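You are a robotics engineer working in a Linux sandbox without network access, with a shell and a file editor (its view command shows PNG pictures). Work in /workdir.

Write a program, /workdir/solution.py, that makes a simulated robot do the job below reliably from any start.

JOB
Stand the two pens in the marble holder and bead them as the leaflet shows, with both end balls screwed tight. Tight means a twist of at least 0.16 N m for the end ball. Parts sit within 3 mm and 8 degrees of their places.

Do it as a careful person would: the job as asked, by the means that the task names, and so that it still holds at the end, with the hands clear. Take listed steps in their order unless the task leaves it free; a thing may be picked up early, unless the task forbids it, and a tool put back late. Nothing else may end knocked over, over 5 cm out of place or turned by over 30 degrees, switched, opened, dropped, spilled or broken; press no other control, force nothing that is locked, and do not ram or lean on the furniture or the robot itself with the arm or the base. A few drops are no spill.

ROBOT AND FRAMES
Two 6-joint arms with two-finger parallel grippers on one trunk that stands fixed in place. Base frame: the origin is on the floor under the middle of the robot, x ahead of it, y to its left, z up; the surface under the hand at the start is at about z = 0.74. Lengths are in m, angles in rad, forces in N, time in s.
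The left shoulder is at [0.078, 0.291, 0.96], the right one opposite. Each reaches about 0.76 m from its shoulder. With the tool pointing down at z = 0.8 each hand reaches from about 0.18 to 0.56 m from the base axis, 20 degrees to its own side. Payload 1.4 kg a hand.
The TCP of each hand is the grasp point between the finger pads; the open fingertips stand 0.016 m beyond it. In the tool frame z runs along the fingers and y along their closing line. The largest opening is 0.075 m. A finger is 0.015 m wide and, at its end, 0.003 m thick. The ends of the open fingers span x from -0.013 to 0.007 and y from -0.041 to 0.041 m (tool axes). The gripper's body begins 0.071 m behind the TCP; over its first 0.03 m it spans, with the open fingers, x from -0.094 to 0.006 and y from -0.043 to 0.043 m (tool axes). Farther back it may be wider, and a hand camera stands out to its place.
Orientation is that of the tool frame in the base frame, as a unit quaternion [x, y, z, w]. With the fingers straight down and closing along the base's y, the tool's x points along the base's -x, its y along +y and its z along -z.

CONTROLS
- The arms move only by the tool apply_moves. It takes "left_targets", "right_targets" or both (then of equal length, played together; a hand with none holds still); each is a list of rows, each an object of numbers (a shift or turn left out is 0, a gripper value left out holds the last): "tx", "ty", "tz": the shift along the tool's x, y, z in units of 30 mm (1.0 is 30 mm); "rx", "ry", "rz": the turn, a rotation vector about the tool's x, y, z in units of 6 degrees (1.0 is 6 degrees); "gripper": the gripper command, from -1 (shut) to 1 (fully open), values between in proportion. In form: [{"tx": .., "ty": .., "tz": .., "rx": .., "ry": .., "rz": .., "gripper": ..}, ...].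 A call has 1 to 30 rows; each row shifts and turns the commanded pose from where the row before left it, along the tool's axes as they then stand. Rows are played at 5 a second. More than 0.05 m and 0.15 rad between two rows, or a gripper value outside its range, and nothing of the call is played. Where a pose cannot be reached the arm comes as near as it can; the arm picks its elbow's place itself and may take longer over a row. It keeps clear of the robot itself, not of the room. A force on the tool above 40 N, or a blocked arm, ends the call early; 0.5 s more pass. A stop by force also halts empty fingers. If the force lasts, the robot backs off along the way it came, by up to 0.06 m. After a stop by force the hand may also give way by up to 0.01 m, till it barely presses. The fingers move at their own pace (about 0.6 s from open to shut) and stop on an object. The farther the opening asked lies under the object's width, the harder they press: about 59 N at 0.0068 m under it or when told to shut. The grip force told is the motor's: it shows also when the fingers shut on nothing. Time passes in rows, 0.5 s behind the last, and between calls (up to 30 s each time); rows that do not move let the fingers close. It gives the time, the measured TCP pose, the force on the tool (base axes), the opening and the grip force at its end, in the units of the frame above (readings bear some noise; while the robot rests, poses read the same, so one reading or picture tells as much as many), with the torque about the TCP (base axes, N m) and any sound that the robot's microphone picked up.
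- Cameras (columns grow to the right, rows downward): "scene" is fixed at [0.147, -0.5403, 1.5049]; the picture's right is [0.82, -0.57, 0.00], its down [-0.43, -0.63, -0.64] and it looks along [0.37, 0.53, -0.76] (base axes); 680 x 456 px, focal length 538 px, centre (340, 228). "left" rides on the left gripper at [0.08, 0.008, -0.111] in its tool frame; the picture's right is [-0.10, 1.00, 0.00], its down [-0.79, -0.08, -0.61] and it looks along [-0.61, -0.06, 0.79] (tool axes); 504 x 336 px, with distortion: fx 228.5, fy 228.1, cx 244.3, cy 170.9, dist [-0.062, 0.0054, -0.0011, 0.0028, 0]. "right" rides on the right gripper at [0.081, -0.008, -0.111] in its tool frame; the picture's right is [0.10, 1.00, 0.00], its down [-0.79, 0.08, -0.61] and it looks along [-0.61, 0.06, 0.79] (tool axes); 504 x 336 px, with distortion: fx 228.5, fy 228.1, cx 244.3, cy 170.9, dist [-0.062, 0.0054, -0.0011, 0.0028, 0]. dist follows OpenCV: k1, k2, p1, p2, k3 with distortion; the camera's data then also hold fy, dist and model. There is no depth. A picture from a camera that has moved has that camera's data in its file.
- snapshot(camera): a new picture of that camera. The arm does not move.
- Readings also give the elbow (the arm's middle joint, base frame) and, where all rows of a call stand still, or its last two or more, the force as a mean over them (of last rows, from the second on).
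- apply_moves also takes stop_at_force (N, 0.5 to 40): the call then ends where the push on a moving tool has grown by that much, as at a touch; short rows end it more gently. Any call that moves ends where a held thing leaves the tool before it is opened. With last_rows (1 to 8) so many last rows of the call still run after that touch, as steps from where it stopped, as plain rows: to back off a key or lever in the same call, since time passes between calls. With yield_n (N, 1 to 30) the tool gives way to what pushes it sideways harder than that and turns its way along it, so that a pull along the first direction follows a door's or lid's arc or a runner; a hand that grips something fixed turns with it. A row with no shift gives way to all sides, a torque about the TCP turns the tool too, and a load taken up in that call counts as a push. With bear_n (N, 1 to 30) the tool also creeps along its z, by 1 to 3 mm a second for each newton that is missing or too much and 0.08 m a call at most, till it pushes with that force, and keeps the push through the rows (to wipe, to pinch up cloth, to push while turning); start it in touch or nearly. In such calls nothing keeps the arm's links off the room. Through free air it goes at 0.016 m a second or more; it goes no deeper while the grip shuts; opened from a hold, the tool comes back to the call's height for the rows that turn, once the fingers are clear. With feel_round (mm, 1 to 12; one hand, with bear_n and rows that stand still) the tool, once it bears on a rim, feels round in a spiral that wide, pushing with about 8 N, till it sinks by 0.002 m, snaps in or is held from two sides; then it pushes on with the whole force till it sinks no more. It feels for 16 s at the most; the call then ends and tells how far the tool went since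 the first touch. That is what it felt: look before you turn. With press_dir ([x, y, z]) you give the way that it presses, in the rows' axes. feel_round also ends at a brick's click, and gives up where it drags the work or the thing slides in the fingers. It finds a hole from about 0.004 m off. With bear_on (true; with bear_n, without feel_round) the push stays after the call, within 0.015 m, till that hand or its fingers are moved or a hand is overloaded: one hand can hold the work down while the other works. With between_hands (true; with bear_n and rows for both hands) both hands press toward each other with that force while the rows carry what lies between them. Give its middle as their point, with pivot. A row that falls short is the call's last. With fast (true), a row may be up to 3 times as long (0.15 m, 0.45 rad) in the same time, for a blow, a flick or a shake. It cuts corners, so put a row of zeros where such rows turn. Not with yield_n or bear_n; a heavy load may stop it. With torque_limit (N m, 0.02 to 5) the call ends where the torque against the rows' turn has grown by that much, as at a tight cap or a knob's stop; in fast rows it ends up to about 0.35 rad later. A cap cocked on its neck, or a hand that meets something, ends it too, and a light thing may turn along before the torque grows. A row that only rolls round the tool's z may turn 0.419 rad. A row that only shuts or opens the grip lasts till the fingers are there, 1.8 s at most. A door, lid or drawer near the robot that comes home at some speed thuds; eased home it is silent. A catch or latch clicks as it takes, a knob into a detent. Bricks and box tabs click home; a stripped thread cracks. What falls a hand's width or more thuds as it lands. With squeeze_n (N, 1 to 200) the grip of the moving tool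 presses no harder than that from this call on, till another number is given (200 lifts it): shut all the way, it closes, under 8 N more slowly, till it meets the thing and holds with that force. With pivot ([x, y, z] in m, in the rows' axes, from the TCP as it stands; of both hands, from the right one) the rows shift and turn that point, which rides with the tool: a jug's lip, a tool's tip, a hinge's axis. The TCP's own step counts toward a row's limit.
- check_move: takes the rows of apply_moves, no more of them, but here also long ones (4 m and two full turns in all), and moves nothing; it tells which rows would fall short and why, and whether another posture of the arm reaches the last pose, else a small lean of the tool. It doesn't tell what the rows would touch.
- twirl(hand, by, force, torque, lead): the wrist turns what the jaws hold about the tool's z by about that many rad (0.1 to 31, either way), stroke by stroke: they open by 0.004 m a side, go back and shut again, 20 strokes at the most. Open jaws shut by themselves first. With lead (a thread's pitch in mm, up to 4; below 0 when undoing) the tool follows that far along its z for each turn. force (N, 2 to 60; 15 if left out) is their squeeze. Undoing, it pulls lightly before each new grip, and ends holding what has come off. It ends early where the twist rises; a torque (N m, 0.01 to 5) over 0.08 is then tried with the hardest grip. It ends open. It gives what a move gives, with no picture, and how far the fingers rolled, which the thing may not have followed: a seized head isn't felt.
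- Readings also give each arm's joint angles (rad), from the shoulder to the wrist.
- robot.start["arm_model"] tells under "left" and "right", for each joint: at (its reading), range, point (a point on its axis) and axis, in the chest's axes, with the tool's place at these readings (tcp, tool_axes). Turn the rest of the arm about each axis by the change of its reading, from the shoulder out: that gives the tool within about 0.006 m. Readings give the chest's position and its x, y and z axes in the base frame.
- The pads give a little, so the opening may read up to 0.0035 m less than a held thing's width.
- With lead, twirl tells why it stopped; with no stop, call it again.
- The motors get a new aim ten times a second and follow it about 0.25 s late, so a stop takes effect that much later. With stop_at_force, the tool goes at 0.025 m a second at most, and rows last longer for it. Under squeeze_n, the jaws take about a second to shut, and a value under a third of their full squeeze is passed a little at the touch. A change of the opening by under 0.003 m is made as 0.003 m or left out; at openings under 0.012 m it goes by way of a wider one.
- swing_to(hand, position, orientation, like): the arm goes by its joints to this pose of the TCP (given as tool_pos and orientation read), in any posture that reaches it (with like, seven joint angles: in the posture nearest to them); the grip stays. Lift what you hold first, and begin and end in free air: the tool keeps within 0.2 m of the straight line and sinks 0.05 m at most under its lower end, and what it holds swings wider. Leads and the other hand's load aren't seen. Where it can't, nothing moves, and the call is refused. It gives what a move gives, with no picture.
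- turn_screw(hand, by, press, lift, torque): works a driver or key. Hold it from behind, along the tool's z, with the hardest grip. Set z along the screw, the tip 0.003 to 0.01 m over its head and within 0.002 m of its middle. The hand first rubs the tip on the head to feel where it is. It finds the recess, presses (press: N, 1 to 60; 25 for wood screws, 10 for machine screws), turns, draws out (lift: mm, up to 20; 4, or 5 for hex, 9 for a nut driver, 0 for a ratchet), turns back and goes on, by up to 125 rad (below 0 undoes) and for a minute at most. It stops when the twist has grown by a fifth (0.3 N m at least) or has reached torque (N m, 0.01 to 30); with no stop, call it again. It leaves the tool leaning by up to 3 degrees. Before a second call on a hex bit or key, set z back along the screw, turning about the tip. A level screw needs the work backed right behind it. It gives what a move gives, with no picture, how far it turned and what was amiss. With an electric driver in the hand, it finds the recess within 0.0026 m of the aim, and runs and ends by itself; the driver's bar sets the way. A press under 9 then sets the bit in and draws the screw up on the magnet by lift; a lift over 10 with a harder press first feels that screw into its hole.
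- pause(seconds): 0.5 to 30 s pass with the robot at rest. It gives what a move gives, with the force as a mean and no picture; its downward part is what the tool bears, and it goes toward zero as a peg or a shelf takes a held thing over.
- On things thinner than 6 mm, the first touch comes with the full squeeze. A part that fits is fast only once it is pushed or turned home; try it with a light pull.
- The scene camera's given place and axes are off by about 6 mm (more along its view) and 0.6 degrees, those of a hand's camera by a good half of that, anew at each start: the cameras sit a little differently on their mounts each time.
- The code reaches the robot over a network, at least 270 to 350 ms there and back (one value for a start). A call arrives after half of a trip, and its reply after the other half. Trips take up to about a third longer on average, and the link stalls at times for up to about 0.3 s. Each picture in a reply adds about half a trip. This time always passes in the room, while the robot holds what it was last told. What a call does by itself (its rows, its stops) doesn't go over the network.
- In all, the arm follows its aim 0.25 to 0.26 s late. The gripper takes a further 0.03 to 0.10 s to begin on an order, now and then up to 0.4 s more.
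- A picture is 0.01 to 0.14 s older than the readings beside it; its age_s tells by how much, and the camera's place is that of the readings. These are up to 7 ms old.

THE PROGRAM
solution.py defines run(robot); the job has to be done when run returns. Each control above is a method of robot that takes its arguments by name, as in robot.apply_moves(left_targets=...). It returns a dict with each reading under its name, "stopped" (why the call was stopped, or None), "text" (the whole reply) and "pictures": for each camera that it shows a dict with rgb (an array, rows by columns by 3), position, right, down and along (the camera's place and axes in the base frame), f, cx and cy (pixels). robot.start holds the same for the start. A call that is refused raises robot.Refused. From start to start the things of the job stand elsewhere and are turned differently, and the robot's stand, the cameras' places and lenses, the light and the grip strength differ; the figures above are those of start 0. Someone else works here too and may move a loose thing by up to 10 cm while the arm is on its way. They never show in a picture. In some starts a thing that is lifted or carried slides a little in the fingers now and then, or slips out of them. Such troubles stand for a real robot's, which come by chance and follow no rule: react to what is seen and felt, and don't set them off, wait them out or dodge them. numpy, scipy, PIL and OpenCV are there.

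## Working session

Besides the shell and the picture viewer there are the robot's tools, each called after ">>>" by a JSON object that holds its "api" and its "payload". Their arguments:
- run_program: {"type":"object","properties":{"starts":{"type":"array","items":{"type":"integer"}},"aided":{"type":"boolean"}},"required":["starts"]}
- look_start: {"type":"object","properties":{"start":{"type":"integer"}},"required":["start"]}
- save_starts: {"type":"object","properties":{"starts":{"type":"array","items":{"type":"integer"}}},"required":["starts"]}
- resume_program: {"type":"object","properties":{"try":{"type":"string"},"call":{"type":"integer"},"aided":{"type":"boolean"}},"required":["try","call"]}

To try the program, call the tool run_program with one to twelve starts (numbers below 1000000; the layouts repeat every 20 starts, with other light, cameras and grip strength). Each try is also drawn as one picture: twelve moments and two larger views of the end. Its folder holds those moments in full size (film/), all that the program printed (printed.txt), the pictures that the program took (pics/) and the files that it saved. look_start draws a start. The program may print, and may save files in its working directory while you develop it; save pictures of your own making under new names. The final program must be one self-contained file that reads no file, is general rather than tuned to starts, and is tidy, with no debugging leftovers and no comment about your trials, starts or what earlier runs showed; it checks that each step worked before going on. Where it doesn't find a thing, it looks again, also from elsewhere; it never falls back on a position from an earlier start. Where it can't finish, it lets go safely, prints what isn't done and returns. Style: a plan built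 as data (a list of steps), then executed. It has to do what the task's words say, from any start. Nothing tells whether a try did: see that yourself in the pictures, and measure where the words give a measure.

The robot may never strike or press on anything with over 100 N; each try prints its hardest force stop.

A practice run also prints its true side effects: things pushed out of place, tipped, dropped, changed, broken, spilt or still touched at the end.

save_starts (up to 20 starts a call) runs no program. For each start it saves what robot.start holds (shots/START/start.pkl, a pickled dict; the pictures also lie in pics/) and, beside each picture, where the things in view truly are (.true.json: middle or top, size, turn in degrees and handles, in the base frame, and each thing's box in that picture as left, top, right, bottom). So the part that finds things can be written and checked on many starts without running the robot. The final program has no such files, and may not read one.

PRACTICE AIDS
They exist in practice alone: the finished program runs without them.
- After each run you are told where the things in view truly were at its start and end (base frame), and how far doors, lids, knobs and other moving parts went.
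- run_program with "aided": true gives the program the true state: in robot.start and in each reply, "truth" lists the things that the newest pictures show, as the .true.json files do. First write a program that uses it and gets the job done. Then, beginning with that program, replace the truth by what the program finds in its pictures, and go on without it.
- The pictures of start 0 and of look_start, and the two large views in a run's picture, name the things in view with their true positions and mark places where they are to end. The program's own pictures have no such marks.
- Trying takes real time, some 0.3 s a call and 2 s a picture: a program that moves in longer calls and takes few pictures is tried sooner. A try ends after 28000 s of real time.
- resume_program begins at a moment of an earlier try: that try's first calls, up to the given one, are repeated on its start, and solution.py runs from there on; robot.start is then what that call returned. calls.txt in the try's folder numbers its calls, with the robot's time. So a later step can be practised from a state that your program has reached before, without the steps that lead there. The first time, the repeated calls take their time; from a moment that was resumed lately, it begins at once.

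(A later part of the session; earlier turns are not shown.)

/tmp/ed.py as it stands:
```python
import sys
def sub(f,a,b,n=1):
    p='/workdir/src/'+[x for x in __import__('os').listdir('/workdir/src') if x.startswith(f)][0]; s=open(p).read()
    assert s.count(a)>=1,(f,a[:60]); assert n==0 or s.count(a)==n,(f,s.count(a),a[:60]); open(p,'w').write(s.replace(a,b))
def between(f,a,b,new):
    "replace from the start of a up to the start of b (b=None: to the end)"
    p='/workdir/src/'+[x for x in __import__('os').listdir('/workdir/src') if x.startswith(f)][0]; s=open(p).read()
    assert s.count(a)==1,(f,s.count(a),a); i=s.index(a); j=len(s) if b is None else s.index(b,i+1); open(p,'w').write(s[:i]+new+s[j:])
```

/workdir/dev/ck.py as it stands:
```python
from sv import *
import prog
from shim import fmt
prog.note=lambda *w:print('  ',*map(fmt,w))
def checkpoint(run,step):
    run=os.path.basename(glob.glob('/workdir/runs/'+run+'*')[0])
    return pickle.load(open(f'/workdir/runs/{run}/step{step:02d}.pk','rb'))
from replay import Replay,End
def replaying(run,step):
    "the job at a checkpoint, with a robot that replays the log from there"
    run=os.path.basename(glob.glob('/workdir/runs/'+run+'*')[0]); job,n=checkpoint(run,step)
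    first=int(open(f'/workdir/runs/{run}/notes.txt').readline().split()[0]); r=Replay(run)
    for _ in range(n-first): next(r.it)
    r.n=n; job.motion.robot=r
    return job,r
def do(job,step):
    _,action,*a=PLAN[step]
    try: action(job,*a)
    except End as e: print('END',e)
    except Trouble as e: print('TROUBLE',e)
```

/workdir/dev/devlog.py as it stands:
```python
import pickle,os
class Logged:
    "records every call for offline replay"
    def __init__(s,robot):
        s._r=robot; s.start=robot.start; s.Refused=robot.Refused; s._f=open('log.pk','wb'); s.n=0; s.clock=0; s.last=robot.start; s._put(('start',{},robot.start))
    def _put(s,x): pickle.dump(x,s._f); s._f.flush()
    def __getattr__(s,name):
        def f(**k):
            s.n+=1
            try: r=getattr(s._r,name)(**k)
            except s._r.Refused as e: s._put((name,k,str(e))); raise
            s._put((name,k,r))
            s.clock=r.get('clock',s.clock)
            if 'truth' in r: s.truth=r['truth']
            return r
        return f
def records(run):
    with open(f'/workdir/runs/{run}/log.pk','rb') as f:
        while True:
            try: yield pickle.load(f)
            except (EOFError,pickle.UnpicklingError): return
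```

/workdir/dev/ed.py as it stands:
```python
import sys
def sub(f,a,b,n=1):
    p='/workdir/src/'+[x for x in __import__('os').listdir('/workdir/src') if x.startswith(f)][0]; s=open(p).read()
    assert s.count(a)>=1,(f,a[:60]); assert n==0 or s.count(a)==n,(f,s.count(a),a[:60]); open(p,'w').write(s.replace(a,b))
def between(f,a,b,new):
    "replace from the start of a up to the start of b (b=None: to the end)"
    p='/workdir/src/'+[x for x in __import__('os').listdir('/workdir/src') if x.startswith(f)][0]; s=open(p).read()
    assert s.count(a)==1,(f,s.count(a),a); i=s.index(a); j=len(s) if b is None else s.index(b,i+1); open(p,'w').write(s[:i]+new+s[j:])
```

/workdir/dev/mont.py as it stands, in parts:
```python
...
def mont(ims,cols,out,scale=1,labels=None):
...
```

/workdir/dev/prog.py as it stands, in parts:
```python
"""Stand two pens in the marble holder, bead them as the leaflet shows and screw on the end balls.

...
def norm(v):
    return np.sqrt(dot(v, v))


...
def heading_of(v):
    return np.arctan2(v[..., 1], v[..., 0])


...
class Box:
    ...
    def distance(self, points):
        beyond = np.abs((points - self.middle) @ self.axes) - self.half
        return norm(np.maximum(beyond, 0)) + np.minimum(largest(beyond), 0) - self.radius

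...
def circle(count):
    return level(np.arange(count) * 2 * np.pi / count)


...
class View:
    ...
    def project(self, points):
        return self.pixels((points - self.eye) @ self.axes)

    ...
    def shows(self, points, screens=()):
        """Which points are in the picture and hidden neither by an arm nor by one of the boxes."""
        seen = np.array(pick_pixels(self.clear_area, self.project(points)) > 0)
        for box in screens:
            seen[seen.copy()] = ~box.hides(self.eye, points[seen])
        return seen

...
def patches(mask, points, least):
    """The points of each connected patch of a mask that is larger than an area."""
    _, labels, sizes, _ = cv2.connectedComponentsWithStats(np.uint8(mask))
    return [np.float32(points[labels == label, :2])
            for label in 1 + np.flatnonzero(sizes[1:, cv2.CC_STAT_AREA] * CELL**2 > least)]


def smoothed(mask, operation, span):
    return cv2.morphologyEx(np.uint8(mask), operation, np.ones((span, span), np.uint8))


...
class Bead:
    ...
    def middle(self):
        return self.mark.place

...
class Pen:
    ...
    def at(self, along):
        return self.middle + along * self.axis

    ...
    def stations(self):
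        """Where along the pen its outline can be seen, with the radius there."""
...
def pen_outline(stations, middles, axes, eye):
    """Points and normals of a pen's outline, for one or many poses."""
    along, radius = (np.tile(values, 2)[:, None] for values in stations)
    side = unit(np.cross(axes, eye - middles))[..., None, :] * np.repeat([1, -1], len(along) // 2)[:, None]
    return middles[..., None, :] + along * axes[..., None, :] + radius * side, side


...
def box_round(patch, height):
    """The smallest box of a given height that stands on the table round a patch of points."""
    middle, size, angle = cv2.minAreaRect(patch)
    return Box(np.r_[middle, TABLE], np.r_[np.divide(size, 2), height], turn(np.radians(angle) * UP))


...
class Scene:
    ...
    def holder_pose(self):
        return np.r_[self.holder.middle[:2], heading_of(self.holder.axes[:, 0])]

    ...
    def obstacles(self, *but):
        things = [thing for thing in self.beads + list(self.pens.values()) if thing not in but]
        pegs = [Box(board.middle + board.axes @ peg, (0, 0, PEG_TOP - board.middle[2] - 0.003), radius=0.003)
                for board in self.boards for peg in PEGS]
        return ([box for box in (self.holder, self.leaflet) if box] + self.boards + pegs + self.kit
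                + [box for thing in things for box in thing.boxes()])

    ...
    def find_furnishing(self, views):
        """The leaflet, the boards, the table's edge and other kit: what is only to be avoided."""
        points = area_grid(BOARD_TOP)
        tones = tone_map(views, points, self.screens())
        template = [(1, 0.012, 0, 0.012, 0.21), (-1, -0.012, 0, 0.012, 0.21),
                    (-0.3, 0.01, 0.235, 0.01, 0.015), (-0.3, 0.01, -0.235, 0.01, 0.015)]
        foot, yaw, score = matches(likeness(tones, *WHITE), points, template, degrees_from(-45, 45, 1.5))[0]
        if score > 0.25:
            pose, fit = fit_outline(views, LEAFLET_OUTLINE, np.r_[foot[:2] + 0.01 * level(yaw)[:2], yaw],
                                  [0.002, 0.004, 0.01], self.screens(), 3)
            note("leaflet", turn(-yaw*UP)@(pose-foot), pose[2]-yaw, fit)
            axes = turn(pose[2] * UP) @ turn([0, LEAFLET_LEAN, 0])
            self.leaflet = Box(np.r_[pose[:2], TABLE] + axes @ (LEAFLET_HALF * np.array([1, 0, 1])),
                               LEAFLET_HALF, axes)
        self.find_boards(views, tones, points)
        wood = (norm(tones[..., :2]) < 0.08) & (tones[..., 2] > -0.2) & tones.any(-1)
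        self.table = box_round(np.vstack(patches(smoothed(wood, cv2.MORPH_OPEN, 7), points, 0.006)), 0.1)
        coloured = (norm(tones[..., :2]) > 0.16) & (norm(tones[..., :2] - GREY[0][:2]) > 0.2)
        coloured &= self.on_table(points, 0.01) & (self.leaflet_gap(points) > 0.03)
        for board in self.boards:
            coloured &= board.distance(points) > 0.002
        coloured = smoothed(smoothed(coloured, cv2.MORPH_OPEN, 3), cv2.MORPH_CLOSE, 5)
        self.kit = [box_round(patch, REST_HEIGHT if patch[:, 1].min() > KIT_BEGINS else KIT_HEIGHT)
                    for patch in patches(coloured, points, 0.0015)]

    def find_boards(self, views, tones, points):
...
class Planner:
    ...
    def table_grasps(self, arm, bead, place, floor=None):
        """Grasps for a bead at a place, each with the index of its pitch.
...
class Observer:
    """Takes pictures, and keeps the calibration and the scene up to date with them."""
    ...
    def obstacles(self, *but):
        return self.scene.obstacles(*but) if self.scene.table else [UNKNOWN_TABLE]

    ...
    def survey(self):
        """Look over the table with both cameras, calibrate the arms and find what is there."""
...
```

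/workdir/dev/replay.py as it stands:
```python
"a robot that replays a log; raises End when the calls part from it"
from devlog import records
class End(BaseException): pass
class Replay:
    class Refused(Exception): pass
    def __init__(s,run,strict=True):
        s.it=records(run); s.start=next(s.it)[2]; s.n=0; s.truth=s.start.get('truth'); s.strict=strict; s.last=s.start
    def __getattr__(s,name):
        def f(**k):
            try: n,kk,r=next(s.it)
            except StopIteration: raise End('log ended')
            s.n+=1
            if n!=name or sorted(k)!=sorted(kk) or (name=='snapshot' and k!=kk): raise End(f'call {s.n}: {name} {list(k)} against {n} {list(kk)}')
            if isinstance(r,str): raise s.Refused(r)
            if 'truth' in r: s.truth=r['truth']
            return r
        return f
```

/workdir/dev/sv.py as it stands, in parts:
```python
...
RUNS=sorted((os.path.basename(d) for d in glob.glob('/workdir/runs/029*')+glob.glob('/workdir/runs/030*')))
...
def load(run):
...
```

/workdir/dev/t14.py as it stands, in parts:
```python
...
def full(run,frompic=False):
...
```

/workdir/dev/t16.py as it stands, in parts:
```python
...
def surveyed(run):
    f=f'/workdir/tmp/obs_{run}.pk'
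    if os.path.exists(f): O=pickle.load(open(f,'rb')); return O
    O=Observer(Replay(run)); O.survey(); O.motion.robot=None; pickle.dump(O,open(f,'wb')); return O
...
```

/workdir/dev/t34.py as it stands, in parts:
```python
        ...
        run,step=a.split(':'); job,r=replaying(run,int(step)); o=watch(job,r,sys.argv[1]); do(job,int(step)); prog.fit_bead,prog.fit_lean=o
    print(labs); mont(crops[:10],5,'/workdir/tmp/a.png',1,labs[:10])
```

```bash
cd /workdir/dev; cat > t35.py <<'E'
"sudden moves of things far from both hands"
import sys,glob,os,numpy as np
from devlog import records
for d in sorted(sum((glob.glob('/workdir/runs/'+p+'*') for p in sys.argv[1:]),[])):
    run=os.path.basename(d)
    if not os.path.exists(d+'/log.pk'): continue
    seen={}; H=None; first=int(open(d+'/notes.txt').readline().split()[0]) if os.path.exists(d+'/notes.txt') else 0; old=None
    for i,(n,k,r) in enumerate(records(run)):
        if isinstance(r,str): continue
        if 'left_tool_pos' in r: H=np.array([r['left_tool_pos'],r['right_tool_pos']]); clock=r['clock']
        t=r.get('truth')
        if not t: continue
        names=[x['name'] for x in t]
        if n!='snapshot' and old and names==[x['name'] for x in old]:
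            for a,b in zip(old,t):
                p,q=np.array(a['centre']),np.array(b['centre'])
                if np.linalg.norm(p-q)>.012 and np.linalg.norm(H-q,axis=1).min()>.045 and abs(p[2]-q[2])<.02 and np.linalg.norm(oldH-p,axis=1).min()>.045: print(run,i+first,clock,a['name'],p,q,a['yaw'],b['yaw'],'hands',np.linalg.norm(oldH-p,axis=1).round(2),np.linalg.norm(H-p,axis=1).round(2))
        old,oldH=t,H
E
python3 t35.py 029 03 | cut -c1-170 | head -30
cat > t36.py <<'E'
from t16 import *
import prog
for run in RUNS[18:]:
    O=surveyed(run); S=O.scene; P=O.planner
    print(run,'holder',S.holder_pose(),'leaflet',S.leaflet.middle,np.degrees(heading_of(S.leaflet.axes[:,0])))
    for b in S.beads:
        if b.name=='end ball':
            print(b.middle,'holder gap',S.holder.distance(b.middle)*1e3,'leaflet',S.leaflet.distance(b.middle)*1e3,'boards',[x.distance(b.middle)*1e3 for x in S.boards],[len(P.table_grasps(a,b,b.middle)) for a in O.arms])
    im=np.full((400,500,3),255,np.uint8); px=lambda p:(int(250-p[1]*500),int(420-p[0]*500))
    for bx in S.obstacles():
        c=np.array([bx.middle+bx.axes@(np.array(s)*(np.array(bx.half)+bx.radius)) for s in itertools.product((1,-1),repeat=3)]); cv2.polylines(im,[cv2.convexHull(np.array([px(p) for p in c]))],True,(0,0,0))
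    for b in S.beads: cv2.putText(im,b.name[:5],px(b.middle),0,.35,(0,0,255))
    cv2.imwrite(f'/workdir/tmp/l{run[-2:]}.png',im)
cv2.imwrite('/workdir/tmp/a.png',np.hstack([cv2.imread(f'/workdir/tmp/l{k}.png') for k in(58,59)]))
E
python3 t36.py
```

```text
029_start41 24 41.9 letter tile [ 0.282 -0.44   0.769] [ 0.374 -0.44   0.769] -90.0 -90.0 hands [0.88 0.28] [0.89 0.26]
029_start41 24 41.9 letter tile [ 0.328 -0.44   0.769] [ 0.42  -0.44   0.769] -90.0 -90.0 hands [0.89 0.29] [0.89 0.25]
029_start41 34 58.0 spare bead [ 0.495 -0.092  0.763] [0.284 0.206 0.763] -90.0 -92.0 hands [0.61 0.24] [0.61 0.37]
029_start43 40 68.8 bead board [ 0.493 -0.312  0.751] [0.455 0.09  0.751] -93.0 -90.0 hands [0.8  0.29] [0.8  0.36]
029_start44 24 44.3 letter tile [ 0.282 -0.44   0.769] [ 0.374 -0.44   0.769] -90.0 -90.0 hands [0.88 0.28] [0.88 0.26]
029_start44 24 44.3 letter tile [ 0.328 -0.44   0.769] [ 0.42  -0.44   0.769] -90.0 -90.0 hands [0.88 0.29] [0.88 0.24]
029_start44 34 61.1 spare bead [ 0.495 -0.092  0.763] [0.362 0.246 0.763] -90.0 -102.0 hands [0.61 0.25] [0.61 0.37]
029_start45 24 41.4 letter tile [ 0.332 -0.44   0.769] [ 0.378 -0.44   0.769] -90.0 -90.0 hands [0.89 0.29] [0.89 0.24]
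029_start45 24 41.4 letter tile [ 0.378 -0.44   0.769] [ 0.424 -0.44   0.769] -90.0 -90.0 hands [0.89 0.3 ] [0.89 0.24]
030_start50 11 21.8 spare bead [ 0.445 -0.192  0.763] [0.265 0.112 0.763] -90.0 -90.0 hands [0.24 0.4 ] [0.26 0.4 ]
030_start51 32 55.6 spare bead [0.327 0.198 0.763] [ 0.495 -0.142  0.763] -100.0 -90.0 hands [0.36 0.24] [0.36 0.26]
030_start51 34 58.1 spare bead [ 0.495 -0.142  0.763] [0.327 0.198 0.763] -90.0 -100.0 hands [0.65 0.27] [0.65 0.39]
030_start52 13 24.1 spare bead [ 0.435 -0.183  0.763] [0.241 0.111 0.763] -87.0 -93.0 hands [0.25 0.4 ] [0.3 0.4]
030_start52 34 59.8 spare bead [0.424 0.156 0.759] [0.241 0.111 0.763] -93.0 -93.0 hands [0.41 0.24] [0.41 0.28]
030_start53 24 43.8 letter tile [ 0.282 -0.44   0.769] [ 0.374 -0.44   0.769] -90.0 -90.0 hands [0.89 0.28] [0.89 0.26]
030_start53 24 43.8 letter tile [ 0.328 -0.44   0.769] [ 0.42  -0.44   0.769] -90.0 -90.0 hands [0.89 0.29] [0.89 0.24]
030_start53 34 59.9 spare bead [ 0.484 -0.108  0.763] [0.327 0.183 0.763] -91.0 -86.0 hands [0.62 0.25] [0.62 0.36]
030_start54 32 57.9 spare bead [0.334 0.197 0.763] [ 0.495 -0.092  0.763] -86.0 -90.0 hands [0.36 0.23] [0.36 0.26]
030_start54 34 60.5 spare bead [ 0.495 -0.092  0.763] [0.334 0.197 0.763] -90.0 -86.0 hands [0.61 0.25] [0.61 0.37]
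030_start55 24 44.0 letter tile [ 0.278 -0.44   0.769] [ 0.37  -0.44   0.769] -90.0 -90.0 hands [0.89 0.28] [0.89 0.26]
030_start55 24 44.0 letter tile [ 0.232 -0.44   0.769] [ 0.416 -0.44   0.769] -90.0 -90.0 hands [0.89 0.29] [0.89 0.28]
030_start55 44 77.9 letter tile [ 0.324 -0.44   0.769] [ 0.232 -0.44   0.769] -90.0 -90.0 hands [0.89 0.22] [0.89 0.29]
031_start60 51 115.3 spare bead [0.557 0.16  0.759] [0.373 0.119 0.763] -95.0 -95.0 hands [0.08 0.69] [0.18 0.69]
031_start60 71 160.6 spare bead [0.557 0.16  0.759] [0.373 0.119 0.763] -95.0 -95.0 hands [0.07 0.7 ] [0.14 0.7 ]
031_start61 24 42.0 letter tile [ 0.282 -0.44   0.769] [ 0.374 -0.44   0.769] -90.0 -90.0 hands [0.88 0.28] [0.88 0.26]
031_start61 24 42.0 letter tile [ 0.328 -0.44   0.769] [ 0.42  -0.44   0.769] -90.0 -90.0 hands [0.89 0.29] [0.89 0.25]
031_start61 34 58.4 spare bead [ 0.495 -0.092  0.763] [0.284 0.206 0.763] -90.0 -92.0 hands [0.61 0.24] [0.61 0.37]
031_start61 53 113.2 spare bead [0.284 0.206 0.763] [0.466 0.255 0.759] -92.0 -92.0 hands [0.09 0.67] [0.18 0.67]
031_start61 63 132.3 spare bead [0.466 0.255 0.759] [0.284 0.206 0.763] -92.0 -92.0 hands [0.07 0.74] [0.17 0.74]
031_start62 79 182.7 spare bead [ 0.378 -0.144  0.763] [0.24  0.187 0.763] -87.0 -89.0 hands [0.17 0.4 ] [0.26 0.4 ]
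030_start58 holder [ 0.51 -0.06 -1.4 ] leaflet [ 0.71 -0.17  0.87] 4.187168551511065
[ 0.58 -0.08  0.75] holder gap 39.145384104436616 leaflet 53.338127307778755 boards [np.float64(84.10753213256636), np.float64(164.96913943030785)] [0, 34]
[0.47 0.2  0.75] holder gap 195.5130403822316 leaflet 226.2483064854943 boards [np.float64(345.564606197468), np.float64(9.784604509142717)] [31, 8]
030_start59 holder [ 0.61 -0.06  0.77] leaflet [ 0.77 -0.22  0.87] 0.3987786254110529
[ 0.35 -0.05  0.75] holder gap 191.31611940020792 leaflet 351.87668437476975 boards [np.float64(104.20120777572512), np.float64(190.5056914489601)] [0, 0]
[ 0.58 -0.28  0.76] holder gap 154.28449929053338 leaflet 128.86270033170473 boards [np.float64(352.5569733833452), np.float64(10.512606157255581)] [0, 161]
```

View /workdir/tmp/a.png

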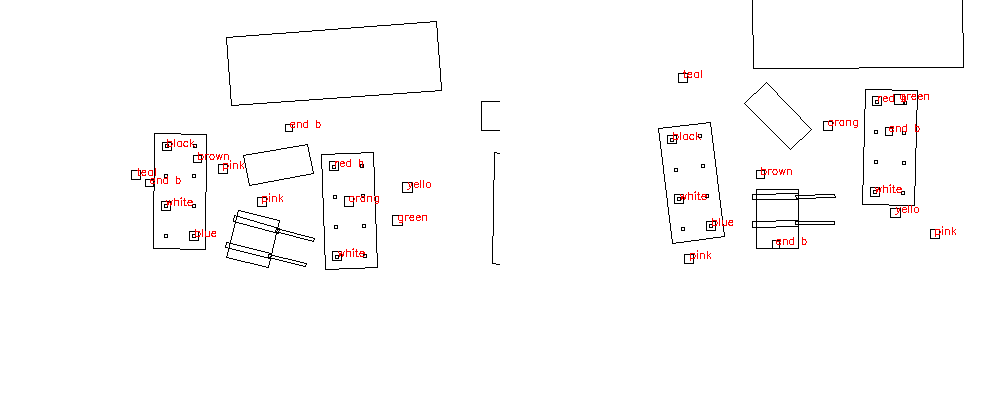

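```bash
cd /workdir/dev; cat > t37.py <<'E'
from t16 import *
import prog
from shim import fmt
run=RUNS[19]
A,V,T=load(run)
for t in T:
    if 'ball' in t['name'] or 'rest' in t['name'] or 'marble' in t['name']: print(t)
prog.note=lambda *w:print(*map(fmt,w)) if w[0]=='beads' else None
O=Observer(Replay(run)); O.survey(); print([(b.middle) for b in O.scene.beads if b.name=='end ball'])
vs=[v for v in O.calibration.views]; b=[b for b in O.scene.beads if b.name=='end ball'][0]
vs=sorted([v for v in vs if v.shows(b.middle)],key=lambda v:norm(v.eye-b.middle))[:4]
mont([cv2.resize(cv2.getRectSubPix(v.rgb,(150,110),tuple(v.project(b.middle).tolist()))[::-1,::-1,::-1],None,fx=3,fy=3) for v in vs],4,'/workdir/tmp/a.png',1,['']*4)
E
python3 t37.py | cut -c1-600
```

```text
{'name': 'marble pen holder', 'centre': [0.609, -0.064, 0.768], 'size': [0.13, 0.06, 0.056], 'yaw': -137.0, 'tilt': 0, 'foot_top_z': [0.74, 0.796]}
{'name': 'end ball', 'centre': [0.353, -0.055, 0.749], 'size': [0.015, 0.015, 0.018], 'yaw': -78.0, 'tilt': 0, 'foot_top_z': [0.74, 0.758]}
{'name': 'end ball', 'centre': [0.574, -0.282, 0.759], 'size': [0.015, 0.015, 0.018], 'yaw': -115.0, 'tilt': 0, 'foot_top_z': [0.75, 0.768]}
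{'name': 'pen rest', 'centre': [0.42, -0.062, 0.747], 'size': [0.056, 0.09, 0.015], 'yaw': -90.0, 'tilt': 0, 'foot_top_z': [0.74, 0.755]}
beads [('pink round', [0.3, 0.5, 25.5]), ('pink round', [0.3, 0.5, 25.5]), ('white disc', [1.0, 1.5, 6.0]), ('white disc', [1.0, 1.5, 6.0]), ('green melon', [1.1, 2.1, 25.8]), ('teal round', [0.2, 0.3, 5.1]), ('yellow hexagon', [3.3, 11.8, 13.9]), ('brown barrel', [0.6, 6.3, 10.1]), ('orange hexagon', [1.1, 8.9, 13.5]), ('end ball', [0.1, 3.5, 4.4]), ('end ball', [0.1, 3.5, 4.4]), ('red hexagon', [0.6, 1.8, 2.9]), ('blue round', [0.2, 5.1, 30.4]), ('black disc', [2.1, 15.5, 56.1])]
beads [('pink round', [0.1, 0.3, 10.0]), ('pink round', [0.1, 0.3, 10.0]), ('white disc', [1.0, 1.0, 5.6]), ('white disc', [1.0, 1.0, 5.6]), ('green melon', [1.0, 2.0, 2.8]), ('teal round', [0.1, 0.3, 5.1]), ('yellow hexagon', [1.4, 6.3, 10.9]), ('brown barrel', [0.5, 5.9, 6.1]), ('orange hexagon', [1.1, 1.4, 6.8]), ('end ball', [0.3, 3.6, 4.5]), ('end ball', [0.3, 3.6, 4.5]), ('red hexagon', [0.4, 1.8, 2.6]), ('blue round', [0.4, 11.9, 30.5]), ('black disc', [2.1, 15.0, 47.2])]
[array([ 0.35, -0.05,  0.75]), array([ 0.58, -0.28,  0.76])]
```

View /workdir/tmp/a.png

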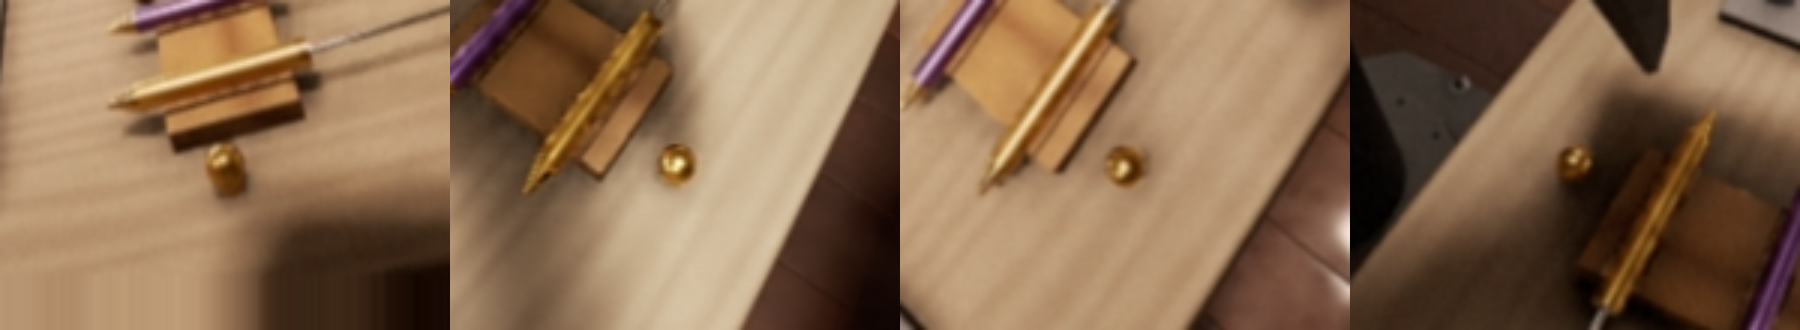

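```bash
cd /workdir/dev; python3 - <<'E'
from ed import *
sub('p2b','''    return cv2.morphologyEx(np.uint8(mask), operation, np.ones((span, span), np.uint8))''','''    return cv2.morphologyEx(np.uint8(mask), operation, cv2.getStructuringElement(cv2.MORPH_ELLIPSE, (span, span)))''')
sub('p4','''        self.kit = [box_round(patch, REST_HEIGHT if patch[:, 1].min() > KIT_BEGINS else KIT_HEIGHT)
                    for patch in patches(coloured, points, 0.0015)]
''','''        self.kit = [box_round(patch, KIT_HEIGHT) for patch in patches(coloured, points, 0.0015)
                    if patch[:, 1].min() < KIT_BEGINS]
        self.kit += [box_round(patch, REST_HEIGHT) for patch in patches(
            smoothed(coloured, cv2.MORPH_OPEN, 13), points, 0.0015) if patch[:, 1].min() > KIT_BEGINS]
''')
E
rm ../tmp/obs_*.pk; cat > t38.py <<'E'
from t16 import *
for run in RUNS[int(sys.argv[1])::2]:
    O=surveyed(run); S=O.scene; T={}
    for n,k,r in records(run):
        for t in r.get('truth',[]): T[t['name']]=t
    t=T['pen rest']; h=T['marble pen holder']; d=np.array(t['centre'])-h['centre']
    print(run[-2:],len(S.beads),[((b.middle-S.holder.middle-d)[:2].round(3).tolist(),(2e3*np.sort(b.half[:2])).round().tolist()) for b in S.kit if b.half[2]==REST_HEIGHT],[(b.middle[:2].round(2).tolist(),(2e3*b.half[:2]).round().tolist()) for b in S.kit if b.half[2]!=REST_HEIGHT])
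E
(python3 t38.py 0 & python3 t38.py 1; wait) | sort | tr -d ',' | cut -c1-170; grep -n "purple" ../runs/037_start12/notes.txt | head -20
```

```text
40 14 [([-0.003 -0.002] [72.0 92.0])] [([0.43 -0.52] [66.0 224.0]) ([0.61 -0.5] [92.0 56.0])]
41 14 [([-0.003 -0.0] [78.0 88.0])] [([0.37 -0.43] [138.0 225.0]) ([0.56 -0.45] [56.0 198.0])]
42 14 [([0.0 0.003] [75.0 91.0]) ([0.542 0.051] [28.0 74.0]) ([0.543 0.205] [26.0 82.0])] [([0.3 -0.49] [110.0 219.0]) ([0.49 -0.48] [130.0 52.0])]
43 14 [([-0.003 -0.001] [70.0 92.0])] [([0.42 -0.54] [214.0 16.0])]
44 14 [([-0.003 -0.002] [72.0 89.0])] [([0.39 -0.46] [221.0 151.0]) ([0.58 -0.45] [55.0 197.0])]
45 14 [([-0.006 0.001] [70.0 86.0])] [([0.42 -0.46] [148.0 224.0]) ([0.6 -0.45] [186.0 52.0])]
46 14 [([-0.004 -0.002] [73.0 90.0])] [([0.47 -0.49] [112.0 228.0]) ([0.66 -0.48] [136.0 56.0])]
47 14 [([-0.004 0.003] [72.0 90.0])] [([0.41 -0.5] [103.0 226.0]) ([0.61 -0.48] [58.0 128.0])]
48 14 [([-0.005 0.001] [70.0 87.0])] [([0.47 -0.47] [145.0 229.0]) ([0.66 -0.46] [172.0 58.0])]
49 14 [([0.001 -0.004] [78.0 92.0]) ([0.506 0.18] [30.0 172.0])] [([0.32 -0.49] [133.0 218.0]) ([0.51 -0.48] [50.0 160.0])]
50 14 [([0.002 0.001] [85.0 91.0])] [([0.33 -0.51] [72.0 220.0]) ([0.51 -0.5] [94.0 52.0])]
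51 14 [([-0.001 -0.001] [82.0 89.0])] [([0.37 -0.49] [224.0 112.0]) ([0.56 -0.48] [136.0 54.0])]
52 14 [([0.001 0.003] [80.0 90.0])] [([0.32 -0.51] [216.0 70.0]) ([0.5 -0.51] [86.0 50.0])]
53 14 [([-0.0 0.003] [76.0 92.0])] [([0.35 -0.46] [146.0 218.0]) ([0.53 -0.46] [190.0 56.0])]
54 14 [([-0.004 -0.001] [80.0 84.0])] [([0.38 -0.44] [144.0 220.0]) ([0.57 -0.45] [55.0 203.0])]
55 14 [([0.002 -0.0] [76.0 93.0]) ([0.509 0.214] [42.0 82.0]) ([0.511 -0.356] [38.0 58.0])] [([0.31 -0.46] [219.0 153.0]) ([0.5 -0.46] [184.0 50.0]) ([0.77 -0.27] [68.0 4
56 14 [([-0.005 -0.003] [70.0 86.0])] [([0.49 -0.46] [142.0 228.0]) ([0.68 -0.45] [194.0 62.0])]
57 14 [([-0.0 0.005] [73.0 92.0])] []
58 14 [([-0.003 0.002] [72.0 96.0])] [([0.42 -0.52] [62.0 226.0]) ([0.61 -0.51] [84.0 58.0])]
59 14 [([-0.005 -0.001] [73.0 91.0])] [([0.66 -0.53] [46.0 58.0])]
11:44 76 purple 0.341 0.74 0 1.53
12:44 76 purple 0.434 0.74 0 -1.61
13:44 76 purple 0.149 0.163 0 0.948
14:44 76 purple 0.124 0.163 0 -2.27
36:75 154 STEP stand purple -1
38:84 174 purple 0.626 0.464 0 1.51
39:84 174 purple 0.585 0.464 0 -1.62
40:98 200 PRINT Trouble: the right hand does not hold the purple: it is 0.0 mm open
41:98 200 PRINT Not done: stand the purple pen in the holder; thread a pink round on the gold pen; thread a white disc on the 
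```

```bash
cd /workdir/dev; cat > t39.py <<'E'
from ck import *
import prog
job,r=replaying('037_start12',2); S=job.scene; fp=S.fit_pen; ims=[]
def f(pen,views,step):
    x=fp(pen,views,step)
    for v in views:
        im=cv2.resize(v.rgb[...,::-1],None,fx=3,fy=3,interpolation=cv2.INTER_CUBIC)
        for p in v.project(pen_outline(pen.stations(),pen.middle,pen.axis,v.eye)[0]): cv2.circle(im,tuple((3*p+1).astype(int).tolist()),1,(0,255,0),-1)
        ims.append(cv2.getRectSubPix(im,(700,500),tuple((3*v.project(pen.at(-.03))).tolist()))[::-1,::-1].copy())
    if len(ims)>=4: raise End()
    return x
S.fit_pen=f; do(job,2); mont(ims,2,'/workdir/tmp/a.png',1,['']*4)
E
python3 t39.py
```

```text
   track [0.6 -0.9 -1.8] 0.501
   purple 0.626 0.464 0 1.51
END 
```

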